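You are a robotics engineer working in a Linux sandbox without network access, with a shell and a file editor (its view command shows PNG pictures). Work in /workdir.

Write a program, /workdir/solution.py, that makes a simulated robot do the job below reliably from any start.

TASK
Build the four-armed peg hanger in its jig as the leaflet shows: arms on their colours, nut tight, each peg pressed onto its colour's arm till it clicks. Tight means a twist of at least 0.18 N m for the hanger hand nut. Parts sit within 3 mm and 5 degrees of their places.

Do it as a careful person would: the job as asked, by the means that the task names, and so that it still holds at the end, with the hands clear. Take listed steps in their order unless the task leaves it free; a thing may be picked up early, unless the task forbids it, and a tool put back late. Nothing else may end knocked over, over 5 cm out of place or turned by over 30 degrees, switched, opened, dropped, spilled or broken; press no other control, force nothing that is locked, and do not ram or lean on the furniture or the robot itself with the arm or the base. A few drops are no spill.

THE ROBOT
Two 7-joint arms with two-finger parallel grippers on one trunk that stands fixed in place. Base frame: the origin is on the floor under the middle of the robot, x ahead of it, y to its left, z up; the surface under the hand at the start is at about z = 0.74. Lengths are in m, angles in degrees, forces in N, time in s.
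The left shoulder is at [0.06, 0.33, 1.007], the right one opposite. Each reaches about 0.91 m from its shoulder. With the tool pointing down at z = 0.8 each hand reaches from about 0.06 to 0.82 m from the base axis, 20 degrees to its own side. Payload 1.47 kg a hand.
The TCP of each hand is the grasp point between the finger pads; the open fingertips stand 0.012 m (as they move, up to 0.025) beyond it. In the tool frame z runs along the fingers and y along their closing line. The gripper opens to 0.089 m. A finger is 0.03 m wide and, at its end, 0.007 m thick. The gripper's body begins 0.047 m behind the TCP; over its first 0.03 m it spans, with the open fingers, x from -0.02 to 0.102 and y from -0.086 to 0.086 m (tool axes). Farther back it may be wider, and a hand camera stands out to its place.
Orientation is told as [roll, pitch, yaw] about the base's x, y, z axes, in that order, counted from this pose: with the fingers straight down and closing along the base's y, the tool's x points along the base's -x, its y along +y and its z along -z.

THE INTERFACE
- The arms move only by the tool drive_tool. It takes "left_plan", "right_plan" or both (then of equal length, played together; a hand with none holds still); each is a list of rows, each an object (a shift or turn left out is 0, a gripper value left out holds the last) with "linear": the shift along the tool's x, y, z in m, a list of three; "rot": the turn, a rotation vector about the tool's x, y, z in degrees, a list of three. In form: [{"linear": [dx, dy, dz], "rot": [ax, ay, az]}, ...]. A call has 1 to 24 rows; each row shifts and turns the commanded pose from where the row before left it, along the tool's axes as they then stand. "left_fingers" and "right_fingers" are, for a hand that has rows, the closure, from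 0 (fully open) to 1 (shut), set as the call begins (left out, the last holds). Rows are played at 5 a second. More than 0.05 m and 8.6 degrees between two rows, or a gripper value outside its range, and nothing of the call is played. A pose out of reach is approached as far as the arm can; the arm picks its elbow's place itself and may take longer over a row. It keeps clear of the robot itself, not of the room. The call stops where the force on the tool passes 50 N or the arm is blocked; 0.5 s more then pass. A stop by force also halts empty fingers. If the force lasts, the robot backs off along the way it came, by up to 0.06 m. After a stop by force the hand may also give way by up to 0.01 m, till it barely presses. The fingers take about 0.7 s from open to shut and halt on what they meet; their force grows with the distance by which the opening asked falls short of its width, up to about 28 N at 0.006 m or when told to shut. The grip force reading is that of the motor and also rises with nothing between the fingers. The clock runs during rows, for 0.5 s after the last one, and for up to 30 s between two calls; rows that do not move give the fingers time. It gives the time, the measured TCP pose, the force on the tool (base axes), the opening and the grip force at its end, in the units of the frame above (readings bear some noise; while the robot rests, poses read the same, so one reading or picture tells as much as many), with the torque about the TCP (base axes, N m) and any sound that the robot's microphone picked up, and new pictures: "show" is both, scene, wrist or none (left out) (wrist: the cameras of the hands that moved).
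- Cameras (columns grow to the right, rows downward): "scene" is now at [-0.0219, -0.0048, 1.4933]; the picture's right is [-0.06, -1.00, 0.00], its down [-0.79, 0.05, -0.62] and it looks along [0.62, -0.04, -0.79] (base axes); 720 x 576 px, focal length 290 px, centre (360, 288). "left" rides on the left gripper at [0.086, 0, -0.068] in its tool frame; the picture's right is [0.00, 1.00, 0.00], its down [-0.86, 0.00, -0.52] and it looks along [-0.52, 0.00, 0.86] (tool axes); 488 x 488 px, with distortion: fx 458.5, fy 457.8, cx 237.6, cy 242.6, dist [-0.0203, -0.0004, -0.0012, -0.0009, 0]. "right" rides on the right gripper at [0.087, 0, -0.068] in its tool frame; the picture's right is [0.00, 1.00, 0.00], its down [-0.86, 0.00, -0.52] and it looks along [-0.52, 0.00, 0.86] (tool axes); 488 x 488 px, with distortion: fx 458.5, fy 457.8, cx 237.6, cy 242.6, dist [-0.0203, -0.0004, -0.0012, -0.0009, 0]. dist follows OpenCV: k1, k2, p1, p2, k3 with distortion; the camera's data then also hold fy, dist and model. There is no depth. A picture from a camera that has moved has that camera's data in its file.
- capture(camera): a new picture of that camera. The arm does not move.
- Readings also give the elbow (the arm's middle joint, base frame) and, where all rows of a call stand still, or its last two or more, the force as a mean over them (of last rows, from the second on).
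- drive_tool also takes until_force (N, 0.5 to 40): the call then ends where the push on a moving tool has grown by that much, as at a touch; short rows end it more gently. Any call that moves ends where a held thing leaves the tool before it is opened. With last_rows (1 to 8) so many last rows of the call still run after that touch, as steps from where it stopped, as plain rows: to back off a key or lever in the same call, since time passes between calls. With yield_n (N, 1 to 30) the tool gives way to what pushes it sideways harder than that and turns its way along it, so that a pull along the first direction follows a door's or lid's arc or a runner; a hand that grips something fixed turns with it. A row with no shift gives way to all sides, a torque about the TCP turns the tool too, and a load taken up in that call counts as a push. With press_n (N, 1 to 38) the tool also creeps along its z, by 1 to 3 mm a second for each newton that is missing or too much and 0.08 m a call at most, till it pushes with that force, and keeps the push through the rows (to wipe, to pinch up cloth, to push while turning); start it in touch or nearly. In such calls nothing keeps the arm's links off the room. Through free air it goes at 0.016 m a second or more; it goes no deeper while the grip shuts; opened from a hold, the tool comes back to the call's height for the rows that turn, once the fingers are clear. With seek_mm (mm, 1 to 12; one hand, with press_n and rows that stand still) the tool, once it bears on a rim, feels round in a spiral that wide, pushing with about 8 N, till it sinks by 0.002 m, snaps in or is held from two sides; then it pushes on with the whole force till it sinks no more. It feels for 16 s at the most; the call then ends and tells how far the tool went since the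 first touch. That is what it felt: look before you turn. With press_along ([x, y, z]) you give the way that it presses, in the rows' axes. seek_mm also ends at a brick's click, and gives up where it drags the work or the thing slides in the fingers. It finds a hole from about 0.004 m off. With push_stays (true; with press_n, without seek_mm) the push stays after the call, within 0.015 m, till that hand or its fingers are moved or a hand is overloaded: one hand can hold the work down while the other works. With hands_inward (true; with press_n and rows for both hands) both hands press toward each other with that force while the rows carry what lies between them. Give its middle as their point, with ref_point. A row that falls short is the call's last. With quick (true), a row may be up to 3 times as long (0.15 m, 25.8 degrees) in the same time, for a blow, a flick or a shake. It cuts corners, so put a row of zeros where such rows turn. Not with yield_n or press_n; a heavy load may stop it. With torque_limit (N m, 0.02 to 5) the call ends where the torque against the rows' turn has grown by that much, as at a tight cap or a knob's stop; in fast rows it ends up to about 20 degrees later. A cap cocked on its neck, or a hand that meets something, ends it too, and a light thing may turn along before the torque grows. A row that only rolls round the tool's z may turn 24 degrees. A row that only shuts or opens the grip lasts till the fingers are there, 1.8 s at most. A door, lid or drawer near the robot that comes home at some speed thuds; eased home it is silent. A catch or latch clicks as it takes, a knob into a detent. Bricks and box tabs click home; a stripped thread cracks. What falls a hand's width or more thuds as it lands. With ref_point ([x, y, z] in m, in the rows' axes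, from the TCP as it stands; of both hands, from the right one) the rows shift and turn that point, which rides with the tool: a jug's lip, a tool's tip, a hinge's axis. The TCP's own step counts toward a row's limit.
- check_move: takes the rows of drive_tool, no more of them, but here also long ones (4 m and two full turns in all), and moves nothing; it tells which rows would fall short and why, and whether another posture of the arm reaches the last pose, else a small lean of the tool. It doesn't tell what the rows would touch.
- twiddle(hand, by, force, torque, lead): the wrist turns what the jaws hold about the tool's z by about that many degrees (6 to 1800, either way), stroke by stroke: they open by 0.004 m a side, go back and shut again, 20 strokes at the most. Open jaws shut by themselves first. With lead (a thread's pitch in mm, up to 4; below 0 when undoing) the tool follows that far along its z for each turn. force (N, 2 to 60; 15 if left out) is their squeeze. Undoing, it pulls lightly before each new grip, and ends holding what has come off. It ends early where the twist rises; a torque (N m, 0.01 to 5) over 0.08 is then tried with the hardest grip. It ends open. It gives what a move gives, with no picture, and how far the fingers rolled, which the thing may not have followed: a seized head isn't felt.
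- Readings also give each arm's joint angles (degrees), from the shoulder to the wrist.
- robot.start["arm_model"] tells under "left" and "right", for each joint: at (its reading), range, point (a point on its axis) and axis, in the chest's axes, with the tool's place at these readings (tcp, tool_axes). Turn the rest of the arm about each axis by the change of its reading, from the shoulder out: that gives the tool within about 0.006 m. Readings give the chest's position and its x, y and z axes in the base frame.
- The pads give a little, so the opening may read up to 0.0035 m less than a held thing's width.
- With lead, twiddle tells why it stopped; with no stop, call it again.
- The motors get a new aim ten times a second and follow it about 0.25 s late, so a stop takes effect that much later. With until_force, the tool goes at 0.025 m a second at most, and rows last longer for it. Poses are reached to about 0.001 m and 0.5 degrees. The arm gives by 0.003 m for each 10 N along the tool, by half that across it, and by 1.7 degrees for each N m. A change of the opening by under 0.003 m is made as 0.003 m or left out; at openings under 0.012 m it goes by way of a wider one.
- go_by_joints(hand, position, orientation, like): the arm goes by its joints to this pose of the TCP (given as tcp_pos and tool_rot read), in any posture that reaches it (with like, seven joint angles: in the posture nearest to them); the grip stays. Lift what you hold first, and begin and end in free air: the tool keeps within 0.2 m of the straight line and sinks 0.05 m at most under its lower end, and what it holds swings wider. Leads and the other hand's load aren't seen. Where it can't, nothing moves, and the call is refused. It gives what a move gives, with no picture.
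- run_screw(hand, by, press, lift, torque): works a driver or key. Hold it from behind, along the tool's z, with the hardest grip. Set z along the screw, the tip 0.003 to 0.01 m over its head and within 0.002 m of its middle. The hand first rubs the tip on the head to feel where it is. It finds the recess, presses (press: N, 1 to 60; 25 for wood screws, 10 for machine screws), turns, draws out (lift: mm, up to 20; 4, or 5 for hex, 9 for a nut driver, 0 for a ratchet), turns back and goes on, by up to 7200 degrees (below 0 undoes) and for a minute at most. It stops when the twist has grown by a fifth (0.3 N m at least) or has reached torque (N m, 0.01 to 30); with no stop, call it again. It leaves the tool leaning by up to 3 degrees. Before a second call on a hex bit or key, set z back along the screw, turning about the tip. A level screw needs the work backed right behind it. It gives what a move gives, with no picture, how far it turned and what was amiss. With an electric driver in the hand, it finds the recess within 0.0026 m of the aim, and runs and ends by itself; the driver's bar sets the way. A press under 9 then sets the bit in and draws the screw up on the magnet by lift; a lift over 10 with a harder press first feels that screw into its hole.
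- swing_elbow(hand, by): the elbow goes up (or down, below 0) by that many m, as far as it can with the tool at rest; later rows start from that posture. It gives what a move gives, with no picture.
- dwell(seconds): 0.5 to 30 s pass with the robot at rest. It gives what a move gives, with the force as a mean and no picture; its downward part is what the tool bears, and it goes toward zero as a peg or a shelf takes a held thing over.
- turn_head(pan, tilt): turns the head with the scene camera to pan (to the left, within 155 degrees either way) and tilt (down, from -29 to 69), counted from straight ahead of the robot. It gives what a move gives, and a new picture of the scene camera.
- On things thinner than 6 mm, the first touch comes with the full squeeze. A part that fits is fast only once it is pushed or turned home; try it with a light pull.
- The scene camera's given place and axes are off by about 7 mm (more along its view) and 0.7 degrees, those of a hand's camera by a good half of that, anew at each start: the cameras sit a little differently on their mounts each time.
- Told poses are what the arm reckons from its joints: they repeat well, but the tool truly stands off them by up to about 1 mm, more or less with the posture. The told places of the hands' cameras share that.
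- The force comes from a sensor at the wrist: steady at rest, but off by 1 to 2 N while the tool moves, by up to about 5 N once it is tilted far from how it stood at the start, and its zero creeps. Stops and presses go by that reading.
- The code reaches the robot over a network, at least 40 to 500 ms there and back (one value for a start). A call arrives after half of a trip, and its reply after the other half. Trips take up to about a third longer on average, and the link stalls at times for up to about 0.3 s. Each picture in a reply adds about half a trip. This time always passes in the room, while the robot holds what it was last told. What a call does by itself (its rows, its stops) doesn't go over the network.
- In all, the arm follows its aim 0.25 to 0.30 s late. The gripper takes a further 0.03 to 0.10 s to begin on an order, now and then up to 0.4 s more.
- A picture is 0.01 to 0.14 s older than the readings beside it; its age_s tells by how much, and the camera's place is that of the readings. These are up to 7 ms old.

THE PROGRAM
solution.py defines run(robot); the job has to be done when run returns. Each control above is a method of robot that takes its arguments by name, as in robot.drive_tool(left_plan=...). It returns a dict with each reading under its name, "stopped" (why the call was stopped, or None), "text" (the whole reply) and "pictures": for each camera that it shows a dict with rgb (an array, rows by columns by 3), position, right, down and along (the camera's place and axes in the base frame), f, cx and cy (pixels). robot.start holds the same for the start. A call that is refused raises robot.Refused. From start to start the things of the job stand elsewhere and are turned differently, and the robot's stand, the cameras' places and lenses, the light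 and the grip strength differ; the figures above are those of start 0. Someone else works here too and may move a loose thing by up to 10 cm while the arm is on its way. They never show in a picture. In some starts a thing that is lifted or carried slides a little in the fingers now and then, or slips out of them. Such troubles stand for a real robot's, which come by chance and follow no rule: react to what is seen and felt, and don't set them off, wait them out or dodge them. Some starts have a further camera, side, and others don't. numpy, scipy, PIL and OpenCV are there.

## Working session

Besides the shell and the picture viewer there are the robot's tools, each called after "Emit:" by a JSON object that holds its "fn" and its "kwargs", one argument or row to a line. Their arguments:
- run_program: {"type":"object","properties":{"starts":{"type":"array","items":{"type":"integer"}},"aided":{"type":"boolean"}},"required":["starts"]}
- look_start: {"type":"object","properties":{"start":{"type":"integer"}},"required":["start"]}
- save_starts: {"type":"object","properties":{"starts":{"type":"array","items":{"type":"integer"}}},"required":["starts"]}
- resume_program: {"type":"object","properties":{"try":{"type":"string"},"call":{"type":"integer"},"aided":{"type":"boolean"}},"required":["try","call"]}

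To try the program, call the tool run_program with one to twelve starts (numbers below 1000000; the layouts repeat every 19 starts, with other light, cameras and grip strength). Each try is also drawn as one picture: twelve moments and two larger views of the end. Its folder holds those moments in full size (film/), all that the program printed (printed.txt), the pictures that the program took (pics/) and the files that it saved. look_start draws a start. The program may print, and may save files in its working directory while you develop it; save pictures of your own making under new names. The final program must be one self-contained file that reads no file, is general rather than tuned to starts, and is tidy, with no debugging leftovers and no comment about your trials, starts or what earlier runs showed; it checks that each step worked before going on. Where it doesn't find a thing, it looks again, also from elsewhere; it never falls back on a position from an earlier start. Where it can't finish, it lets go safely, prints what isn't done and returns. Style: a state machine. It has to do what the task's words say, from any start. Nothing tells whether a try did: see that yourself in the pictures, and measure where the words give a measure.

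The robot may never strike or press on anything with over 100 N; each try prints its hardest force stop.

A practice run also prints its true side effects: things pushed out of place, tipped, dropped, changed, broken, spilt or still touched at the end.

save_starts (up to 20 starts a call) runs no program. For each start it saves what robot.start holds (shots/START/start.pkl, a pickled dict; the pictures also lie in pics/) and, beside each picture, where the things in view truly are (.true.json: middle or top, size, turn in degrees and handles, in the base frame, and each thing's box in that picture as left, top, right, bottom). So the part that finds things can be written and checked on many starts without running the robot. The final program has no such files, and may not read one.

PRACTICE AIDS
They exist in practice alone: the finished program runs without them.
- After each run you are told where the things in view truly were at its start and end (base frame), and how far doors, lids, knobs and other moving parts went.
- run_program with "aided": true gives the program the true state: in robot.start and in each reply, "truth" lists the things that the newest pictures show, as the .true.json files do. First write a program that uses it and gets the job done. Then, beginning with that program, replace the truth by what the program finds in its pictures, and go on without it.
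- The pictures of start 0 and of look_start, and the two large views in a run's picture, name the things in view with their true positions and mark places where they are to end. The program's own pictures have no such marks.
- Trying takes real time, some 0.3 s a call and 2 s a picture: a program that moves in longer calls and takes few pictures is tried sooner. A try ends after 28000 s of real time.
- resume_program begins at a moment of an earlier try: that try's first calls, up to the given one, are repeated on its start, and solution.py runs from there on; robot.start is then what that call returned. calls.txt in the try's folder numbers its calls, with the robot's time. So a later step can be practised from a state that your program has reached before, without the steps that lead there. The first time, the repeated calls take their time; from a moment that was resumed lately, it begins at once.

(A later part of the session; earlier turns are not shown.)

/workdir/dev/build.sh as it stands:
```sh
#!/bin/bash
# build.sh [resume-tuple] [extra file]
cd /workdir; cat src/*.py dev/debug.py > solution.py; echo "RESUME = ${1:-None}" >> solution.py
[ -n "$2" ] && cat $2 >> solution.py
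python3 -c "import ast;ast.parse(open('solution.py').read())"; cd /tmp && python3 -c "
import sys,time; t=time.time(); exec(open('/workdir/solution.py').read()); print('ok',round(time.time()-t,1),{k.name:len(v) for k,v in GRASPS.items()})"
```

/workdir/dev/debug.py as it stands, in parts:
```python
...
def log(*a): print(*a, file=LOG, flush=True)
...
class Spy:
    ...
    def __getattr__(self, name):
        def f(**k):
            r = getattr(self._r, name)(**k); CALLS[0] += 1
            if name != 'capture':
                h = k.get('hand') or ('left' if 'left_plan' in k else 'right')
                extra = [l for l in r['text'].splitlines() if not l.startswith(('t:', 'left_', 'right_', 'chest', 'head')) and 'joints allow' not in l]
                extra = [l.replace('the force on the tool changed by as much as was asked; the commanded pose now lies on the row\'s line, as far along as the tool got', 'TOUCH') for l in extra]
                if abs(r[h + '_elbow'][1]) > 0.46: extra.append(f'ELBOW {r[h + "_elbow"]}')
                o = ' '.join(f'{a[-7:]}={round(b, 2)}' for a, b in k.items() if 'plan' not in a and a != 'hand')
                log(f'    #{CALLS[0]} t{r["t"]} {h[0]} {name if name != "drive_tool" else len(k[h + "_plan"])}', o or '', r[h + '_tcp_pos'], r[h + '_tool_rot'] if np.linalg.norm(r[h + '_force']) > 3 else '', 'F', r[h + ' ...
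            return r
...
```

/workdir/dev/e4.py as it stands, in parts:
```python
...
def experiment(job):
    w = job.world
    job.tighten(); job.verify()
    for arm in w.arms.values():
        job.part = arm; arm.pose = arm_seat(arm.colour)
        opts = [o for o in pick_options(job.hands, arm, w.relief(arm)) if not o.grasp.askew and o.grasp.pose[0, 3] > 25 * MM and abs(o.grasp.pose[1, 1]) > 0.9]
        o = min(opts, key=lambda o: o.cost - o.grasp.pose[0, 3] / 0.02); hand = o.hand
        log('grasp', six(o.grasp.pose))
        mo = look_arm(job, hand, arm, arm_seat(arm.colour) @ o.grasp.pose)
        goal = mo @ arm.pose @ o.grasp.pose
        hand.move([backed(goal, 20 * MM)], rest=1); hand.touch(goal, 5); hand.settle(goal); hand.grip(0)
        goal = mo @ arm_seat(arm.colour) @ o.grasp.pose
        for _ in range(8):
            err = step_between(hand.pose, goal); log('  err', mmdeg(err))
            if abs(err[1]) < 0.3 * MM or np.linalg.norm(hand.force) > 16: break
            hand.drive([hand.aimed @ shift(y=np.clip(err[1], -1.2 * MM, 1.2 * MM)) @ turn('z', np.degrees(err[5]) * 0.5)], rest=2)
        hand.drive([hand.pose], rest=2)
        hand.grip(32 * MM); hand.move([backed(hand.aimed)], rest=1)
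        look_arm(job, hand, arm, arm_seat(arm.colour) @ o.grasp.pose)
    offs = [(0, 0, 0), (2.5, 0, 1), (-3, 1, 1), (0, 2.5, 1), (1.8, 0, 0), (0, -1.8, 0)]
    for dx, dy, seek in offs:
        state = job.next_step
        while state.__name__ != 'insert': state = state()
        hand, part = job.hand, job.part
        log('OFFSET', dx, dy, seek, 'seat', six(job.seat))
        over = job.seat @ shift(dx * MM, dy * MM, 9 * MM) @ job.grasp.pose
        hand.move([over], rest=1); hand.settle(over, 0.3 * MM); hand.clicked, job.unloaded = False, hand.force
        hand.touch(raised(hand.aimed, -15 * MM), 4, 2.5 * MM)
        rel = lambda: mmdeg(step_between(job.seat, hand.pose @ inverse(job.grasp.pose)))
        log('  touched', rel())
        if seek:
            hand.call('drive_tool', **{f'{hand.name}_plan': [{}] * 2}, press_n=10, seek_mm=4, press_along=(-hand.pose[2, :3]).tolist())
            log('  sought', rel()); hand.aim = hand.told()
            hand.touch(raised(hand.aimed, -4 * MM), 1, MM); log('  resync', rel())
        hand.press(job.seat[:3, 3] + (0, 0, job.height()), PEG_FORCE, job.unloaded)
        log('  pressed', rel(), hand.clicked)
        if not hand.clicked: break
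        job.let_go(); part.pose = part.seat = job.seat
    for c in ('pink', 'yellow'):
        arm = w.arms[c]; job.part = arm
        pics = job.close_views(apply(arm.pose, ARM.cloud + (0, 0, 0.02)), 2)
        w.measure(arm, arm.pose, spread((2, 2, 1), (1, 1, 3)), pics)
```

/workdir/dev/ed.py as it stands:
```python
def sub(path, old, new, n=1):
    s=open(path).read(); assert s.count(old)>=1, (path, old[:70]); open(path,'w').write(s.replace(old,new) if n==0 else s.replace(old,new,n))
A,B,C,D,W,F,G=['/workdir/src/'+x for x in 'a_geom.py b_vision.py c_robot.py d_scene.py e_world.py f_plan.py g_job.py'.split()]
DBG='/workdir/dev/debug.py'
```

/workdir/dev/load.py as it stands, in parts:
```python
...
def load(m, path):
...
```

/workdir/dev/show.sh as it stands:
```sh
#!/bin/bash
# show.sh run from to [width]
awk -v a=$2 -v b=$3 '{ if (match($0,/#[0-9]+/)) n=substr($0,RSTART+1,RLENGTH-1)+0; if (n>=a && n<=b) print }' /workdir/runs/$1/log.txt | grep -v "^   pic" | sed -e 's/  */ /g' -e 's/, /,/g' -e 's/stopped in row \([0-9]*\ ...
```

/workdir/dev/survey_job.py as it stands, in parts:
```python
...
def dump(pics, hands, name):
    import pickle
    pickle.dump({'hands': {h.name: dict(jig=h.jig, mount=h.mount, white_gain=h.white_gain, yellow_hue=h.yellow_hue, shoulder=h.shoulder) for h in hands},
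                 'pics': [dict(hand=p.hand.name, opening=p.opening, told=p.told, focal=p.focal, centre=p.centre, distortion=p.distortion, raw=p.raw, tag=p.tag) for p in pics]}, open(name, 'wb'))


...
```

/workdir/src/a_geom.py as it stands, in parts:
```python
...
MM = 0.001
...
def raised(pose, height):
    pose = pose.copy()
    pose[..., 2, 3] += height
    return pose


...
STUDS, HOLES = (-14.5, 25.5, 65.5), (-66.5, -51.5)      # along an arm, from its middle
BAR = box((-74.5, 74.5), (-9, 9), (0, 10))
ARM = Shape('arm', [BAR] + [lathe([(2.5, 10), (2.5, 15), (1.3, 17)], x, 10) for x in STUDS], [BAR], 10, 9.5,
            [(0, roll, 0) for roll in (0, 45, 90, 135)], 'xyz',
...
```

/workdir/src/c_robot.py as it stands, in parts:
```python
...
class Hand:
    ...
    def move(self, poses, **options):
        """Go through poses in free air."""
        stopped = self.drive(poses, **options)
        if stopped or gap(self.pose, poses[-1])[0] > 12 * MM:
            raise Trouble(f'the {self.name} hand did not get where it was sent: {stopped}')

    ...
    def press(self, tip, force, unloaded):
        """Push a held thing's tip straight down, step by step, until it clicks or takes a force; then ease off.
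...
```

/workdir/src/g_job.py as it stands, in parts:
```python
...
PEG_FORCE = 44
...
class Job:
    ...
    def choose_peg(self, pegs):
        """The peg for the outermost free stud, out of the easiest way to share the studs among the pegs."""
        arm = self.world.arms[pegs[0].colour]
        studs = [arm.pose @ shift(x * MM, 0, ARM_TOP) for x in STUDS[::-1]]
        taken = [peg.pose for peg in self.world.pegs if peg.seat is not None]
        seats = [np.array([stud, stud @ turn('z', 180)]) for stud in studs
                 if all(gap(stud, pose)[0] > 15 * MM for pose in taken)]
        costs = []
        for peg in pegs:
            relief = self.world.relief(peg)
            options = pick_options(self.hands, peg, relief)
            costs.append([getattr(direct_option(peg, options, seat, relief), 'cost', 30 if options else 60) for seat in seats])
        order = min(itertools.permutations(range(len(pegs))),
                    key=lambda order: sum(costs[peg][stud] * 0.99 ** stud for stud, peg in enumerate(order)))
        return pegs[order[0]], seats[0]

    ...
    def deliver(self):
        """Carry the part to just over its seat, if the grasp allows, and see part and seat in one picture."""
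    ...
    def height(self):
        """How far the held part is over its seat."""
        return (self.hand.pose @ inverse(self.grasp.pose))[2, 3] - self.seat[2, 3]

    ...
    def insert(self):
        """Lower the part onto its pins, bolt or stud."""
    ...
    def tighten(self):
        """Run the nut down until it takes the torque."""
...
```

```bash
cd /workdir && sed -i "s/f'{a\[-7:\]}={round(b, 2)}'/f'{a[-7:]}={np.round(b, 2)}'/" dev/debug.py && dev/show.sh 010_start21 243 400 170 | grep -v "measure\|STATE" | sed -e 's/ T \[[^]]*\]//' | head -135
```

```text
 short 3.94
 #244 t424.8 r 1 [0.461,-0.0298,0.8947] [-0.1,0.1,-179.6] F [-2.9,-2.4,5.3] w 0.0314 27.7 
 #245 t487.9 r twiddle by=1800 force=15 torque=0.27 lead=1.5 [0.4606,-0.0294,0.8935] F [0.0,0.3,0.4] w 0.0469 0.1 fingers rolled: 1010.0 | strokes: 7
 #246 t534.2 r twiddle by=1800 force=15 torque=0.27 lead=1.5 [0.4608,-0.0294,0.8932] F [0.3,0.8,0.1] w 0.0469 0.1 fingers rolled: 419.0 | strokes: 5 | s
 #247 t535.8 r 3 [0.4614,-0.0293,0.9382] F [0.2,0.2,0.5] w 0.0469 0.1 
grasp [ 30. -0. 26.8 180. 0. -0. ]
 #249 t538.4 r 4 fingers=0.64 [0.5442,0.0545,0.9105] F [0.3,0.1,0.7] w 0.032 0.0 
 #250 t539.5 r swing_elbow by=0.06 [0.5442,0.0542,0.9105] F [0.4,0.0,0.5] w 0.032 0.1 right hand out of reach,approached as far as the arm can: row 1
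ARM yellow right post 0.76 113 [-0.14 -0.43] arm 0.86 109 stud err [ 0.73 0.75 -0.07]
 #252 t541.3 r 2 [0.5441,0.0552,0.8858] F [-0.2,0.4,0.7] w 0.032 0.1 
 #253 t543.3 r 6 l_force=5 [0.545,0.0542,0.8663] F [0.2,0.3,0.3] w 0.032 0.2 
 #254 t544.5 r 2 [0.545,0.0545,0.8657] F [0.0,-0.1,0.3] w 0.032 0.0 
 #255 t546.0 r 2 fingers=1.0 [0.5449,0.0545,0.8655] F [0.0,-0.3,0.7] w 0.0182 27.8 
 err [-0.77 0.54 -0.21 0.08 0.04 0.11]
 #256 t547.4 r 3 [0.5448,0.0545,0.8655] F [-0.3,-0.3,0.7] w 0.0182 28.0 
 err [-0.7 0.62 -0.21 0.08 0.04 0.11]
 #257 t548.9 r 3 [0.5448,0.0545,0.8655] F [-0.6,0.1,0.5] w 0.0182 27.5 
 err [-0.7 0.62 -0.21 0.08 0.04 0.01]
 #258 t550.3 r 3 [0.5453,0.054,0.8652] [0.0,-0.2,-134.9] F [-2.9,-0.5,0.7] w 0.0182 28.0 
 err [-0.7 -0.09 -0.51 -0.02 0.14 -0.19]
 #259 t551.7 r 3 [0.5454,0.0539,0.8652] F [-1.1,-0.3,0.6] w 0.0182 27.5 
 #260 t553.1 r 2 fingers=0.64 [0.5454,0.0539,0.8653] F [-0.4,-0.1,0.3] w 0.032 0.0 
 #261 t554.5 r 3 [0.5453,0.0542,0.9104] F [0.3,0.5,0.4] w 0.032 0.0 
 #262 t555.8 r 2 [0.5442,0.0541,0.911] F [0.1,0.4,0.4] w 0.032 0.1 
 #263 t556.9 r swing_elbow by=0.06 [0.5442,0.0542,0.911] F [0.2,0.3,0.3] w 0.032 0.1 right hand out of reach,approached as far as the arm can: row 1
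ARM yellow right post 0.74 109 [-0.19 -0.33] arm 0.95 121 stud err [ 0.6 -0.57 -0.5 ]
grasp [ 30. -0. 26.8 180. 0. -0. ]
 #265 t561.1 r 12 [0.3762,0.0534,0.9113] F [0.0,-0.3,0.7] w 0.032 0.0 
 #266 t562.8 r swing_elbow by=0.12 [0.3767,0.0535,0.911] F [0.0,0.6,0.4] w 0.032 0.1 
ARM blue right post 0.49 73 [-0.62 -0.32] arm 1.0 126 stud err [ 0.75 -3.71 -1.34]
 #268 t564.6 r 2 [0.379,0.0558,0.8856] F [0.4,0.3,0.8] w 0.032 0.0 
 #269 t566.4 r 5 l_force=5 [0.3792,0.0564,0.8657] F [-0.2,0.3,0.4] w 0.032 0.0 
 #270 t567.8 r 2 fingers=1.0 [0.3791,0.0563,0.8655] F [-0.4,0.5,0.6] w 0.0182 27.3 
 err [-1.04 -2.98 -0.26 -0.15 -0.23 -1.62]
 #271 t569.2 r 3 [0.3784,0.0549,0.8657] F [-0.5,-0.4,0.4] w 0.0182 27.5 
 err [-0.49 -1.52 -0.06 -0.15 -0.13 -0.82]
 #272 t570.7 r 3 [0.3774,0.0538,0.8657] F [-0.1,-0.5,0.5] w 0.0182 28.0 
 err [-0.4 -0.04 -0.07 -0.15 -0.13 -0.32]
 #273 t572.1 r 3 [0.3774,0.0538,0.8657] F [0.3,-0.5,0.5] w 0.0182 28.4 
 #274 t573.5 r 2 fingers=0.64 [0.3774,0.0538,0.8657] F [-0.3,-0.3,0.3] w 0.032 0.1 
 #275 t574.9 r 3 [0.3767,0.0536,0.911] F [-0.4,0.2,0.3] w 0.032 0.0 
 #276 t576.1 r 2 [0.3769,0.0535,0.9109] F [0.5,0.0,0.4] w 0.032 0.0 
 #277 t577.4 r swing_elbow by=0.03 [0.3773,0.0538,0.9103] F [0.0,0.3,0.7] w 0.032 0.2 
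ARM blue right post 0.67 94 [-0.45 -0.51] arm 1.0 126 stud err [ 0.58 -0.21 -0.2 ]
grasp [ 30. 0. 26.8 180. 0. 180. ]
 #279 t581.6 r 12 [0.3767,-0.1142,0.9102] F [0.5,0.0,0.3] w 0.032 0.1 
ARM green right post 0.28 15 [ 1.53 -0.19] arm 0.95 175 stud err [-0.95 1.44 0.53]
 #281 t583.4 r 2 [0.3771,-0.1153,0.8852] F [0.2,-0.5,0.6] w 0.032 0.0 
 #282 t585.2 r 5 l_force=5 [0.3776,-0.1152,0.8656] F [-0.2,0.1,1.0] w 0.032 0.1 
 #283 t586.4 r 2 [0.3775,-0.115,0.8658] F [0.0,0.1,0.9] w 0.032 0.0 
 #284 t588.0 r 2 fingers=1.0 [0.3775,-0.115,0.8659] F [0.0,0.2,1.2] w 0.0182 28.1 
 err [-1.3 -1.32 0.28 0.03 -0.07 0.49]
 #285 t589.5 r 3 [0.3766,-0.1142,0.8658] F [1.0,-0.5,0.8] w 0.0182 27.9 
 err [-1.24 -0.12 0.18 0.03 -0.07 0.29]
 #286 t590.9 r 3 [0.3765,-0.1141,0.8658] F [1.0,-0.5,0.9] w 0.0182 27.8 
 #287 t592.3 r 2 fingers=0.64 [0.3765,-0.1141,0.8658] F [0.2,0.0,1.1] w 0.032 0.1 
 #288 t593.5 r 2 [0.3767,-0.1142,0.9105] F [0.1,0.5,0.4] w 0.032 0.0 
 #289 t594.7 r 2 [0.3767,-0.1143,0.9103] F [0.1,0.3,0.3] w 0.032 0.1 
ARM green right post 0.19 10 [ 1.32 -0.39] arm 1.0 185 stud err [-1.83 -0.03 0.21]
grasp [ 30. -0. 26.8 180. 0. -0. ]
 #291 t598.9 r 12 [0.545,-0.1136,0.9096] F [0.2,-0.1,0.4] w 0.032 0.1 
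ARM pink right post 0.79 117 [-0.27 -0.01] arm 1.0 125 stud err [-0.62 2.72 1.31]
 #293 t600.7 r 2 [0.5456,-0.1118,0.8857] F [0.2,-0.1,0.6] w 0.032 0.0 
 #294 t602.5 r 5 l_force=5 [0.5456,-0.1116,0.8652] F [0.0,-0.1,0.5] w 0.032 0.1 
 #295 t603.7 r 2 [0.5456,-0.1114,0.8656] F [0.2,-0.2,0.3] w 0.032 0.1 
 #296 t605.1 r 2 fingers=1.0 [0.5457,-0.1114,0.8656] F [0.2,-0.2,0.6] w 0.0182 27.5 
 err [ 0.63 2.15 -0.1 -0.07 -0.02 1.3 ]
 #297 t606.5 r 3 [0.5448,-0.1127,0.8656] F [0.6,0.2,0.5] w 0.0182 27.8 
 err [ 0.39 0.59 -0.1 -0.07 -0.02 0.7 ]
 #298 t608.0 r 3 [0.5446,-0.1126,0.8656] F [-0.6,-0.1,0.9] w 0.0182 28.3 
 err [ 0.61 0.52 -0.1 -0.07 -0.02 0.4 ]
 #299 t609.4 r 3 [0.5443,-0.1129,0.8657] F [-0.5,0.2,0.9] w 0.0182 28.3 
 err [ 0.61 0.09 -0. -0.07 -0.02 0.3 ]
 #300 t610.8 r 3 [0.5443,-0.1129,0.8657] F [-0.2,-0.2,0.8] w 0.0182 27.5 
 #301 t612.2 r 2 fingers=0.64 [0.5444,-0.1128,0.8658] F [-0.1,-0.1,0.9] w 0.032 0.0 
 #302 t613.5 r 2 [0.5446,-0.1131,0.9105] F [0.3,0.0,-0.1] w 0.032 0.1 
 #303 t614.7 r 2 [0.5442,-0.1137,0.9102] F [-0.1,0.4,0.5] w 0.032 0.1 
ARM pink right post 0.82 122 [-0.2 0.13] arm 1.0 126 stud err [-0.27 0.29 0.41]
 grasp right [ 0. -0. 55.92 180. 0. -0. ] askew False w 0.012 cpu 0.0
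 #305 t617.9 r 8 fingers=0.71 [0.3992,-0.2733,0.8534] F [0.1,-0.1,0.4] w 0.0261 0.0 ELBOW [0.0699,-0.4689,1.27]
 #306 t619.4 r swing_elbow by=0.03 [0.3996,-0.273,0.8538] F [0.1,0.2,0.3] w 0.0261 0.0 
 #308 t621.1 r 2 [0.3988,-0.2732,0.8312] F [0.3,-0.1,0.9] w 0.0261 0.1 
 #309 t623.1 r 6 l_force=5 [0.398,-0.2731,0.8088] F [0.4,0.3,0.6] w 0.0261 0.1 
 #310 t624.3 r 2 [0.3985,-0.2732,0.8087] F [0.3,0.2,0.2] w 0.0261 0.1 
 #311 t625.9 r 2 fingers=1.0 [0.3985,-0.2732,0.8088] F [0.2,0.3,0.2] w 0.0119 27.8 
 #312 t627.3 r 3 l_force=12 [0.3985,-0.2733,0.8232] F [-0.4,0.0,0.0] w 0.0119 27.4 
 #313 t628.5 r 2 [0.3988,-0.2729,0.843] F [0.0,0.0,0.3] w 0.0119 27.7 
 grasp right [ 0.19 -0.3 55.71 179.97 0.04 -0.01] askew False w 0.012 cpu 0.2
 #315 t631.7 r 8 [0.5695,-0.1373,0.9194] F [-0.2,-0.1,0.4] w 0.0119 27.9 
 grasp right [ 0.19 -0.3 55.71 179.97 0.04 -0.01] askew False w 0.012 cpu 0.1
OFFSET 0 0 0 seat [ 108.95 -108.55 10. 0. -0. -44.57]
 #317 t633.4 r 2 [0.5698,-0.1377,0.914] F [-0.2,0.0,0.5] w 0.0119 28.1 
 #318 t634.6 r 2 [0.5698,-0.1376,0.9141] F [-0.1,0.5,0.2] w 0.0119 27.7 
 #319 t635.8 r 2 [0.5698,-0.139,0.9139] F [-0.3,0.1,0.2] w 0.0119 27.6 
 #320 t637.0 r 2 [0.5699,-0.1378,0.9138] F [0.1,0.0,0.6] w 0.0119 27.8 
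 #321 t638.9 r 7 l_force=4 [0.5704,-0.1377,0.9087] F [0.2,-0.1,0.8] w 0.0119 28.2 row5 TOUCH
 touched [-0.18 0.62 3.86 -0.12 0.22 -0.1 ]
 #322 t640.3 r 3 [0.5703,-0.1377,0.9085] [0.0,-0.2,135.4] F [-0.5,-0.6,6.1] w 0.0119 27.5 
 #323 t641.8 r 3 [0.5706,-0.1374,0.9071] [0.0,-0.2,135.4] F [-2.4,-0.8,10.0] w 0.0119 28.1 
 #324 t643.2 r 3 [0.5711,-0.1376,0.9063] [-0.1,-0.3,135.4] F [-3.8,-0.6,13.8] w 0.0119 28.0 
 #325 t644.6 r 3 [0.5709,-0.1372,0.9035] [-0.1,0.0,135.4] F [-0.9,-0.2,14.4] w 0.0119 27.6 heard: snap
 #326 t646.2 r 4 [0.5708,-0.1368,0.904] F [-0.6,0.2,-0.6] w 0.0119 28.1 
 pressed [-0.23 1.73 -0.84 0.08 -0.08 -0. ] True
 let go,height -0.84 True
 #327 t647.7 r 2 fingers=0.77 [0.5709,-0.1368,0.9041] F [-0.3,0.0,0.2] w 0.0208 0.0 
 #328 t649.1 r 3 [0.5706,-0.1368,0.9182] F [0.1,0.2,0.3] w 0.0208 0.1 
 #329 t650.3 r 2 [0.5706,-0.1372,0.9499] F [0.4,0.1,0.1] w 0.0208 0.0 
 grasp right [ 2.89 -0. 55.61 180. 12. 0. ] askew False w 0.012 cpu 0.0
 #330 t653.1 r 9 [0.3543,-0.3322,0.8523] F [0.1,-0.2,0.2] w 0.0208 0.0 
 #331 t654.6 r 2 fingers=0.71 [0.3545,-0.3322,0.8524] F [-0.2,-0.2,0.2] w 0.0261 0.1 
 #333 t656.2 r 2 [0.3478,-0.3305,0.8296] F [0.2,0.3,0.2] w 0.0261 0.0 
 #334 t658.2 r 6 l_force=5 [0.3433,-0.3307,0.8083] F [-0.2,-0.2,-0.1] w 0.0261 0.1 
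 #335 t659.7 r 2 fingers=1.0 [0.3435,-0.3307,0.8085] F [0.0,-0.1,-0.1] w 0.0119 27.8 
 #336 t661.1 r 3 l_force=12 [0.3434,-0.3311,0.8222] F [0.3,0.3,0.0] w 0.0119 27.6 
 #337 t662.3 r 2 [0.343,-0.3309,0.8428] F [0.0,0.1,0.3] w 0.0119 27.5 
 grasp right [ 3.23 -0.13 55.61 -179.98 11.99 -0.01] askew False w 0.012 cpu 0.2
 #339 t665.6 r 9 [0.5433,-0.1111,0.9188] F [0.1,0.0,0.4] w 0.0119 27.4 
 grasp right [ 3.23 -0.13 55.61 -179.98 11.99 -0.01] askew False w 0.012 cpu 0.2
OFFSET 2.5 0 1 seat [ 81.34 -79.26 10. 0. 0. -44.06]
 #341 t667.4 r 2 [0.5458,-0.1127,0.9131] F [0.0,0.0,-0.2] w 0.0119 27.8 
 #342 t668.6 r 2 [0.5458,-0.1127,0.9133] F [-0.1,0.0,0.0] w 0.0119 27.5 
 #343 t669.8 r 2 [0.547,-0.1126,0.9131] F [0.2,0.2,0.1] w 0.0119 28.1 
 #344 t671.0 r 2 [0.547,-0.1126,0.9131] F [0.0,0.1,-0.2] w 0.0119 27.4 
 #345 t672.2 r 2 [0.5466,-0.1131,0.9142] F [-0.3,-0.1,0.3] w 0.0119 27.9 
 #346 t674.0 r 7 l_force=4 [0.5466,-0.113,0.9103] F [-0.1,0.4,0.6] w 0.0119 28.1 row5 TOUCH
 touched [2.55 0.05 5.73 0.01 0.08 0.26]
Traceback (most recent call last):
 File "solution.py",line 1859,in run
 if 'experiment' in globals(): experiment(job)
 ~~~~~~~~~~^^^^^
 File "solution.py",line 1912,in experiment
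 hand.call('drive_tool',**{f'{hand.name}_plan': [{}] * 2},press_n=10,seek_mm=4,press_along=(-hand.pose[2,:3]).tolist())
 ~~~~~~~~~^^^^^^^^^^^^^^^^^^^^^^^^^^^^^^^^^^^^^^^^^^^^^^^^^^^^^^^^^^^^^^^^^^^^^^^^^^^^^^^^^^^^^^^^^^^^^^^^^^^^^^^^^^^^^^^^^^
 File "solution.py",line 777,in call
 self.reply = getattr(self.robot,control)(**arguments)
```

```bash
cd /workdir && python3 - <<'E'
import sys; sys.path.insert(0,'dev')
from ed import *
sub(G,"for x in STUDS[::-1]]","for x in STUDS]")
sub(G,"The peg for the outermost free stud","The peg for the innermost free stud")
s=open('dev/e4.py').read()
a=s.index("    job.tighten()"); b=s.index("    offs =")
s=s[:a]+s[b:]
s=s.replace("offs = [(0, 0, 0), (2.5, 0, 1), (-3, 1, 1), (0, 2.5, 1), (1.8, 0, 0), (0, -1.8, 0)]","offs = [(2.5, 0, 1), (-3, 1, 1), (0, 2.5, 1), (0, 0, 1), (-3.5, 0, 1), (1.8, 0, 0), (-1.8, 0, 0), (0, -1.8, 0)]")
s=s.replace("        if not hand.clicked: break\n","""        if not hand.clicked:
            hand.move([raised(hand.aimed, 20 * MM)]); job.deliver(); job.insert(); log('  touched', rel())
            hand.press(job.seat[:3, 3] + (0, 0, job.height()), PEG_FORCE, job.unloaded); log('  pressed', rel(), hand.clicked)
            if not hand.clicked: break
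""")
open('dev/e4.py','w').write(s)
import pickle; d=pickle.load(open('runs/010_start21/dump.pkl','rb')); print([k for k in sorted(d['snaps']) if 320<k[0]<365])
E
dev/build.sh '("/workdir/runs/010_start21/dump.pkl", 329, "next_step")' dev/e4.py; sed -n 326,331p runs/010_start21/calls.txt
```

```text
[(329, 'next_step'), (329, 'pick'), (329, 'plan'), (338, 'deliver')]
ok 1.7 {'arm': 6060, 'clamp plate': 72, 'nut': 816, 'peg': 26}
326 646.2 s drive_tool
327 647.7 s drive_tool
328 649.1 s drive_tool
329 650.3 s drive_tool
330 653.1 s drive_tool
331 654.6 s drive_tool
```

Emit:
{"fn": "resume_program", "kwargs": {
  "try": "010_start21",
  "call": 329
}}

```text
start 21: the program ran to its end; ended at 832 s after 101 calls; force stops 0; side effects: none; picture: runs/011_start21/film.png
truly, at the start (base frame, m): pink hanger arm middle [0.521, -0.265, 0.762], turned 0.0 degrees; yellow hanger arm middle [0.521, 0.15, 0.762], turned 0.0 degrees; blue hanger arm middle [0.521, 0.205, 0.762], turned 0.0 degrees; green hanger arm middle [0.482, -0.138, 0.762], turned -160.0 degrees; hanger clamp plate middle [0.46, 0.357, 0.759], turned 21.0 degrees; hanger hand nut middle [0.445, -0.407, 0.762], turned 72.0 degrees; pink hanger peg middle [0.399, -0.273, 0.782], turned 0.0 degrees; pink hanger peg middle [0.399, 0.155, 0.782], turned 0.0 degrees; pink hanger peg middle [0.341, -0.331, 0.782], turned 0.0 degrees; yellow hanger peg middle [0.341, 0.213, 0.782], turned 0.0 degrees; yellow hanger peg middle [0.341, -0.215, 0.782], turned 0.0 degrees; yellow hanger peg middle [0.399, 0.271, 0.782], turned 0.0 degrees; blue hanger peg middle [0.399, 0.213, 0.782], turned 0.0 degrees; blue hanger peg middle [0.341, 0.271, 0.782], turned 0.0 degrees; blue hanger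 peg middle [0.399, -0.215, 0.782], turned 0.0 degrees; green hanger peg middle [0.341, -0.273, 0.782], turned 0.0 degrees
truly, at the end (base frame, m): pink hanger arm middle [0.529, -0.086, 0.847], turned -38.0 degrees; yellow hanger arm middle [0.523, 0.035, 0.847], turned 46.0 degrees; blue hanger arm middle [0.398, 0.034, 0.847], turned 135.0 degrees; green hanger arm middle [0.4, -0.092, 0.847], turned -134.0 degrees; hanger clamp plate middle [0.461, -0.028, 0.856], turned 62.0 degrees; hanger hand nut middle [0.461, -0.029, 0.871], turned 174.0 degrees; pink hanger peg middle [0.58, -0.127, 0.877], turned -39.0 degrees; pink hanger peg middle [0.518, -0.077, 0.877], turned -43.0 degrees; pink hanger peg middle [0.486, -0.092, 0.76], turned -81.0 degrees; yellow hanger peg middle [0.341, 0.213, 0.782], turned 0.0 degrees; yellow hanger peg middle [0.341, -0.215, 0.782], turned 0.0 degrees; yellow hanger peg middle [0.399, 0.271, 0.782], turned 0.0 degrees; blue hanger peg middle [0.399, 0.213, 0.782], turned 0.0 degrees; blue hanger peg middle [0.341, 0.271, 0.782], turned 0.0 degrees; blue hanger peg middle [0.399, -0.215, 0.782], turned 0.0 degrees; green hanger peg middle [0.341, -0.273, 0.782], turned 0.0 degrees
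```

```bash
cd /workdir && dev/show.sh 011_start21 329 440 480 | grep -v "STATE\|grasp" | sed -e 's/ T \[[^]]*\]//' | awk '/OFFSET/{f=1} /let go/{f=0} f||/measure.*arm/' | cut -c1-420 | head -90
```

```text
 measure pink arm pics [2] sup 0.98 n 93 pose [ 63.13 -61.63 -0.01 -0. 0. -44.04] step [-0.01 1.25 -0.01 -0. 0. 0.55]
OFFSET 2.5 0 1 seat [ 52.71 -51.55 9.99 -0. 0. -44.04]
 #344 t673.4 l 2 [0.5154,-0.0844,0.9137] F [0.1,-0.5,0.2] w 0.0119 27.8 
 #345 t674.7 l 2 [0.5162,-0.0843,0.9142] F [-0.1,-0.7,0.4] w 0.0119 27.9 
 #346 t676.4 l 7 l_force=4 [0.5165,-0.0843,0.9113] F [-0.1,-0.4,1.0] w 0.0119 27.5 row4 TOUCH
 touched [ 2.91 0.32 6.4 0.02 -0.11 -0.17]
 #347 t693.8 l 2 press_n=10 seek_mm=4 s_along=[-0. 0. 1.] [0.5179,-0.0771,0.9085] [0.9,0.3,135.8] F [0.8,-3.2,7.1] w 0.0119 27.3 the left tool went since the first touch: [0.0016,0.0073,-0.0026]
 sought [-0.91 5.59 3.61 -0.88 -0.31 -0.07]
 #348 t695.3 l 5 l_force=1 [0.5177,-0.0774,0.9087] F [0.6,-2.7,0.6] w 0.0119 28.1 row3 TOUCH
 resync [-0.94 5.53 3.81 -0.58 -0.21 -0.17]
 #349 t696.7 l 3 [0.5178,-0.0773,0.9092] [0.8,0.1,135.7] F [1.0,-3.0,6.4] w 0.0119 27.8 
 #350 t698.1 l 3 [0.5178,-0.0775,0.9087] [0.8,0.1,135.7] F [-0.6,-1.1,11.8] w 0.0119 28.3 
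 #351 t699.5 l 3 [0.5177,-0.0777,0.9076] [0.4,0.1,135.7] F [-2.3,1.7,15.4] w 0.0119 27.7 
 #352 t700.9 l 3 [0.5176,-0.0777,0.9072] [0.4,0.2,135.7] F [-3.6,2.2,20.6] w 0.0119 28.0 
 #353 t702.3 l 3 [0.5172,-0.0778,0.9064] [0.3,0.5,135.7] F [-3.0,1.8,23.9] w 0.0119 28.0 
 #354 t703.8 l 3 [0.5172,-0.078,0.9035] [0.5,0.7,135.7] F [-2.0,0.1,25.3] w 0.0119 27.9 heard: snap
 #355 t705.6 l 5 [0.5171,-0.0774,0.9043] [0.6,0.6,135.7] F [3.4,-6.1,-0.8] w 0.0119 28.1 
 pressed [-0.99 5.11 -0.59 -0.58 -0.61 -0.17] True
 measure pink arm pics [5] sup 0.16 n 6 pose [ 62.08 -61.93 -0. 0. -0. -44.07] step [-0.54 0.29 0. 0. -0. 0.52]
OFFSET -3 1 1 seat [ 80.42 -80.42 10. 0. -0. -44.59]
 #373 t733.1 r 2 [0.5424,-0.1091,0.9123] F [0.1,-0.2,0.1] w 0.0119 27.8 
 #374 t734.3 r 2 [0.5424,-0.1091,0.9124] F [0.1,0.0,0.0] w 0.0119 27.8 
 #375 t735.5 r 2 [0.5424,-0.1092,0.9123] F [-0.3,-0.1,0.0] w 0.0119 27.9 
 #376 t737.8 r 7 l_force=4 [0.5423,-0.1092,0.903] F [-0.1,0.4,0.7] w 0.0119 27.9 row7 TOUCH
 touched [-3.04 1.15 -0.51 0.08 0.18 0.17]
 #377 t749.8 r 2 press_n=10 seek_mm=4 s_along=[0.21 0. 0.98] [0.5509,-0.1132,0.9028] [-0.3,-11.8,136.3] F [1.0,1.2,6.4] w 0.0119 27.5 the right tool went since the first touch: [0.0085,-0.0039,-0.0001]
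 sought [ 6.38 4.57 -0.74 0.37 -0.32 0.7 ]
 #378 t751.0 r 5 l_force=1 [0.5496,-0.1138,0.9031] F [0.3,0.4,0.7] w 0.0119 28.0 row2 TOUCH
 resync [ 5.87 3.24 -0.44 0.37 -0.32 0.7 ]
 #379 t752.4 r 3 [0.5504,-0.1141,0.9029] [-0.1,-12.1,136.2] F [-1.6,-0.5,6.6] w 0.0119 28.3 
 #380 t753.8 r 3 [0.5506,-0.1138,0.9028] [-0.2,-11.9,136.2] F [-3.5,-1.3,13.0] w 0.0119 28.2 
 #381 t755.2 r 3 [0.5504,-0.1139,0.9028] [-0.7,-11.8,136.4] F [-2.0,-1.5,17.9] w 0.0119 28.2 
 #382 t756.8 r 3 [0.5506,-0.1136,0.9028] [-0.6,-11.7,136.4] F [-4.1,-1.6,24.4] w 0.0119 28.1 
 #383 t758.2 r 3 [0.5509,-0.1135,0.9026] [-0.8,-11.7,136.5] F [-5.1,-1.7,30.0] w 0.0119 27.9 
 #384 t759.6 r 3 [0.5512,-0.1132,0.9025] [-0.5,-11.6,136.2] F [-5.2,-2.3,36.2] w 0.0119 27.7 
 #385 t761.0 r 3 [0.5511,-0.1133,0.9024] [-0.9,-11.4,136.3] F [-4.0,-1.3,39.9] w 0.0119 27.8 
 #386 t762.4 r 3 [0.5512,-0.1132,0.901] [-0.6,-11.8,136.4] F [-2.5,-0.3,40.5] w 0.0119 28.3 
 #387 t763.9 r 3 [0.551,-0.1135,0.8989] [-0.6,-11.7,136.3] F [-1.1,0.3,40.8] w 0.0119 28.4 
 #388 t765.3 r 3 [0.5509,-0.1133,0.8971] [-0.5,-11.6,136.3] F [-1.2,-0.5,40.3] w 0.0119 27.6 
 #389 t766.7 r 3 [0.5509,-0.1135,0.8959] [-0.3,-11.8,136.2] F [0.2,0.7,41.0] w 0.0119 28.1 
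 #390 t768.1 r 3 [0.5514,-0.1134,0.8936] [-0.3,-11.7,136.2] F [0.7,0.3,40.5] w 0.0119 28.0 
 #391 t769.5 r 3 [0.5511,-0.1132,0.891] [-0.2,-11.7,136.2] F [-0.1,-0.3,40.6] w 0.0119 27.8 
 #392 t770.9 r 3 [0.5509,-0.1133,0.8897] [-0.2,-11.8,136.2] F [0.2,0.7,40.9] w 0.0119 27.7 
 #393 t772.4 r 3 [0.551,-0.1136,0.8865] [-0.4,-11.8,136.5] F [-0.5,-0.6,40.1] w 0.0119 28.1 
 #394 t773.8 r 3 [0.5511,-0.1131,0.8845] [-0.1,-12.0,136.3] F [0.6,-0.4,40.1] w 0.0119 28.0 
 #395 t775.8 r 6 [0.5494,-0.114,0.8846] F [-0.1,0.0,0.8] w 0.0119 27.6 
 pressed [ 5.3 2.49 -18.91 -0.12 0.28 0.51] False
 #396 t776.8 r 1 [0.5493,-0.1143,0.904] F [0.0,0.2,0.1] w 0.0119 27.6 
 #397 t778.5 r 4 [0.543,-0.112,0.9182] F [-0.1,0.5,0.3] w 0.0119 27.6 
 measure pink peg pics [6] sup 0.00 n 0 pose [ 79.31 -79.88 24.2 -0.18 0.35 -44.58] step [ 0. 0. -0. 0. 0. 0.]
 measure pink peg pics [6] sup 0.00 n 0 pose [ 79.31 -79.88 24.2 -0.18 0.35 -44.58] step [ 0. 0. -0. 0. 0. 0.]
 measure pink arm pics [6] sup 0.05 n 2 pose [ 62. -62.26 -0. 0. -0. -44.54] step [-0.37 0. 0. 0. -0. 0.05]
 #399 t780.1 r 2 [0.5431,-0.1131,0.9129] F [0.1,0.4,0.1] w 0.0119 27.5 
 #400 t781.4 r 2 [0.544,-0.113,0.9132] F [0.0,0.6,0.2] w 0.0119 28.2 
 #401 t782.6 r 2 [0.5439,-0.1118,0.9132] F [-0.1,0.4,0.2] w 0.0119 28.0 
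 #402 t783.8 r 2 [0.5439,-0.1119,0.9132] F [-0.4,0.2,0.4] w 0.0119 28.4 
 #403 t785.8 r 6 l_force=4 [0.5429,-0.1129,0.898] F [-0.1,0.2,0.3] w 0.0119 27.9 
 touched [-0.23 -0.83 -6.02 0.11 -0.05 0.05]
 #404 t787.2 r 3 [0.5432,-0.1129,0.8946] F [0.0,0.7,0.4] w 0.0119 27.2 
 #405 t788.7 r 3 [0.5431,-0.1125,0.8904] F [-0.3,0.7,0.7] w 0.0119 28.0 
 #406 t790.1 r 3 [0.5434,-0.1126,0.8863] F [-0.3,0.1,0.4] w 0.0119 27.6 
 #407 t791.5 r 3 [0.5438,-0.1126,0.8844] [-0.2,-12.0,135.6] F [-1.1,0.3,3.9] w 0.0119 27.8 
 #408 t792.9 r 3 [0.5441,-0.1123,0.8844] [0.2,-12.0,135.6] F [-2.0,-0.7,9.7] w 0.0119 27.5 
 #409 t794.3 r 3 [0.545,-0.1118,0.8845] [-0.3,-12.2,135.5] F [-3.5,-1.0,15.7] w 0.0119 27.6 
 #410 t795.7 r 3 [0.5452,-0.1116,0.8844] [-0.5,-12.1,135.5] F [-4.6,-1.8,21.5] w 0.0119 28.1 
 #411 t797.1 r 3 [0.5454,-0.1114,0.8844] [-0.4,-12.1,135.5] F [-5.6,-1.1,27.8] w 0.0119 27.9 
 #412 t798.5 r 3 [0.5456,-0.1112,0.8843] [-0.4,-11.9,136.0] F [-4.3,-1.7,32.9] w 0.0119 28.1 
 #413 t799.9 r 3 [0.5456,-0.1112,0.8842] [-0.6,-11.9,135.7] F [-3.2,-1.5,37.5] w 0.0119 27.5 
 #414 t801.4 r 3 [0.5457,-0.1112,0.8837] [-0.5,-12.0,135.7] F [-3.2,-0.6,41.0] w 0.0119 28.2 
 #415 t802.8 r 3 [0.5457,-0.1111,0.8814] [-0.6,-12.0,135.7] F [-1.6,-0.3,40.8] w 0.0119 27.8 
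 #416 t804.2 r 3 [0.546,-0.1111,0.8809] [0.0,-12.0,135.6] F [-0.4,-0.1,43.0] w 0.0119 28.1 
 #417 t805.6 r 3 [0.546,-0.1111,0.8809] [-0.1,-12.0,135.6] F [-1.1,0.7,44.2] w 0.0119 28.3 
 #418 t807.0 r 3 [0.546,-0.1112,0.8808] [-0.1,-12.0,135.7] F [-1.4,0.4,45.2] w 0.0119 27.3 
 #419 t809.3 r 7 [0.5455,-0.1112,0.8819] F [0.0,0.0,0.6] w 0.0119 28.0 
 pressed [ 0.34 1.92 -22.12 -0.18 0.05 0.11] False
 #420 t812.6 r 12 [0.5416,-0.1109,0.9563] F [-0.1,0.5,0.3] w 0.0119 28.4 
 #421 t814.4 r 2 fingers=0.0 [0.5417,-0.111,0.9564] F [-0.1,0.3,0.1] w 0.0884 0.1 
 #423 t818.5 r 14 [0.5235,-0.0911,0.9866] F [-0.1,0.4,0.3] w 0.0884 0.0 
 #424 t822.0 r 13 [0.5071,-0.0742,0.9567] F [0.1,0.4,0.8] w 0.0884 0.1 
 measure pink arm pics [7,8] sup 0.90 n 169 pose [ 67.15 -56.03 -0.15 -0.27 -0.08 -38.47] step [-1.08 8.06 -0.15 -0.27 -0.1 6.11]
 #426 t824.6 r 6 [0.5262,0.0476,0.9586] F [0.1,0.5,0.6] w 0.0884 0.1 
 #428 t828.3 r 12 [0.5258,0.0334,0.9595] F [0.0,0.4,0.5] w 0.0884 0.1 
 #429 t831.3 r 11 [0.5261,0.0204,0.9591] F [-0.5,0.3,0.3] w 0.0884 0.1 
 measure yellow arm pics [9,10] sup 1.00 n 262 pose [61.36 64.95 -0.38 0.49 0.09 46.31] step [ 0.19 2.55 -0.39 0.49 0.1 1.8 ]
```

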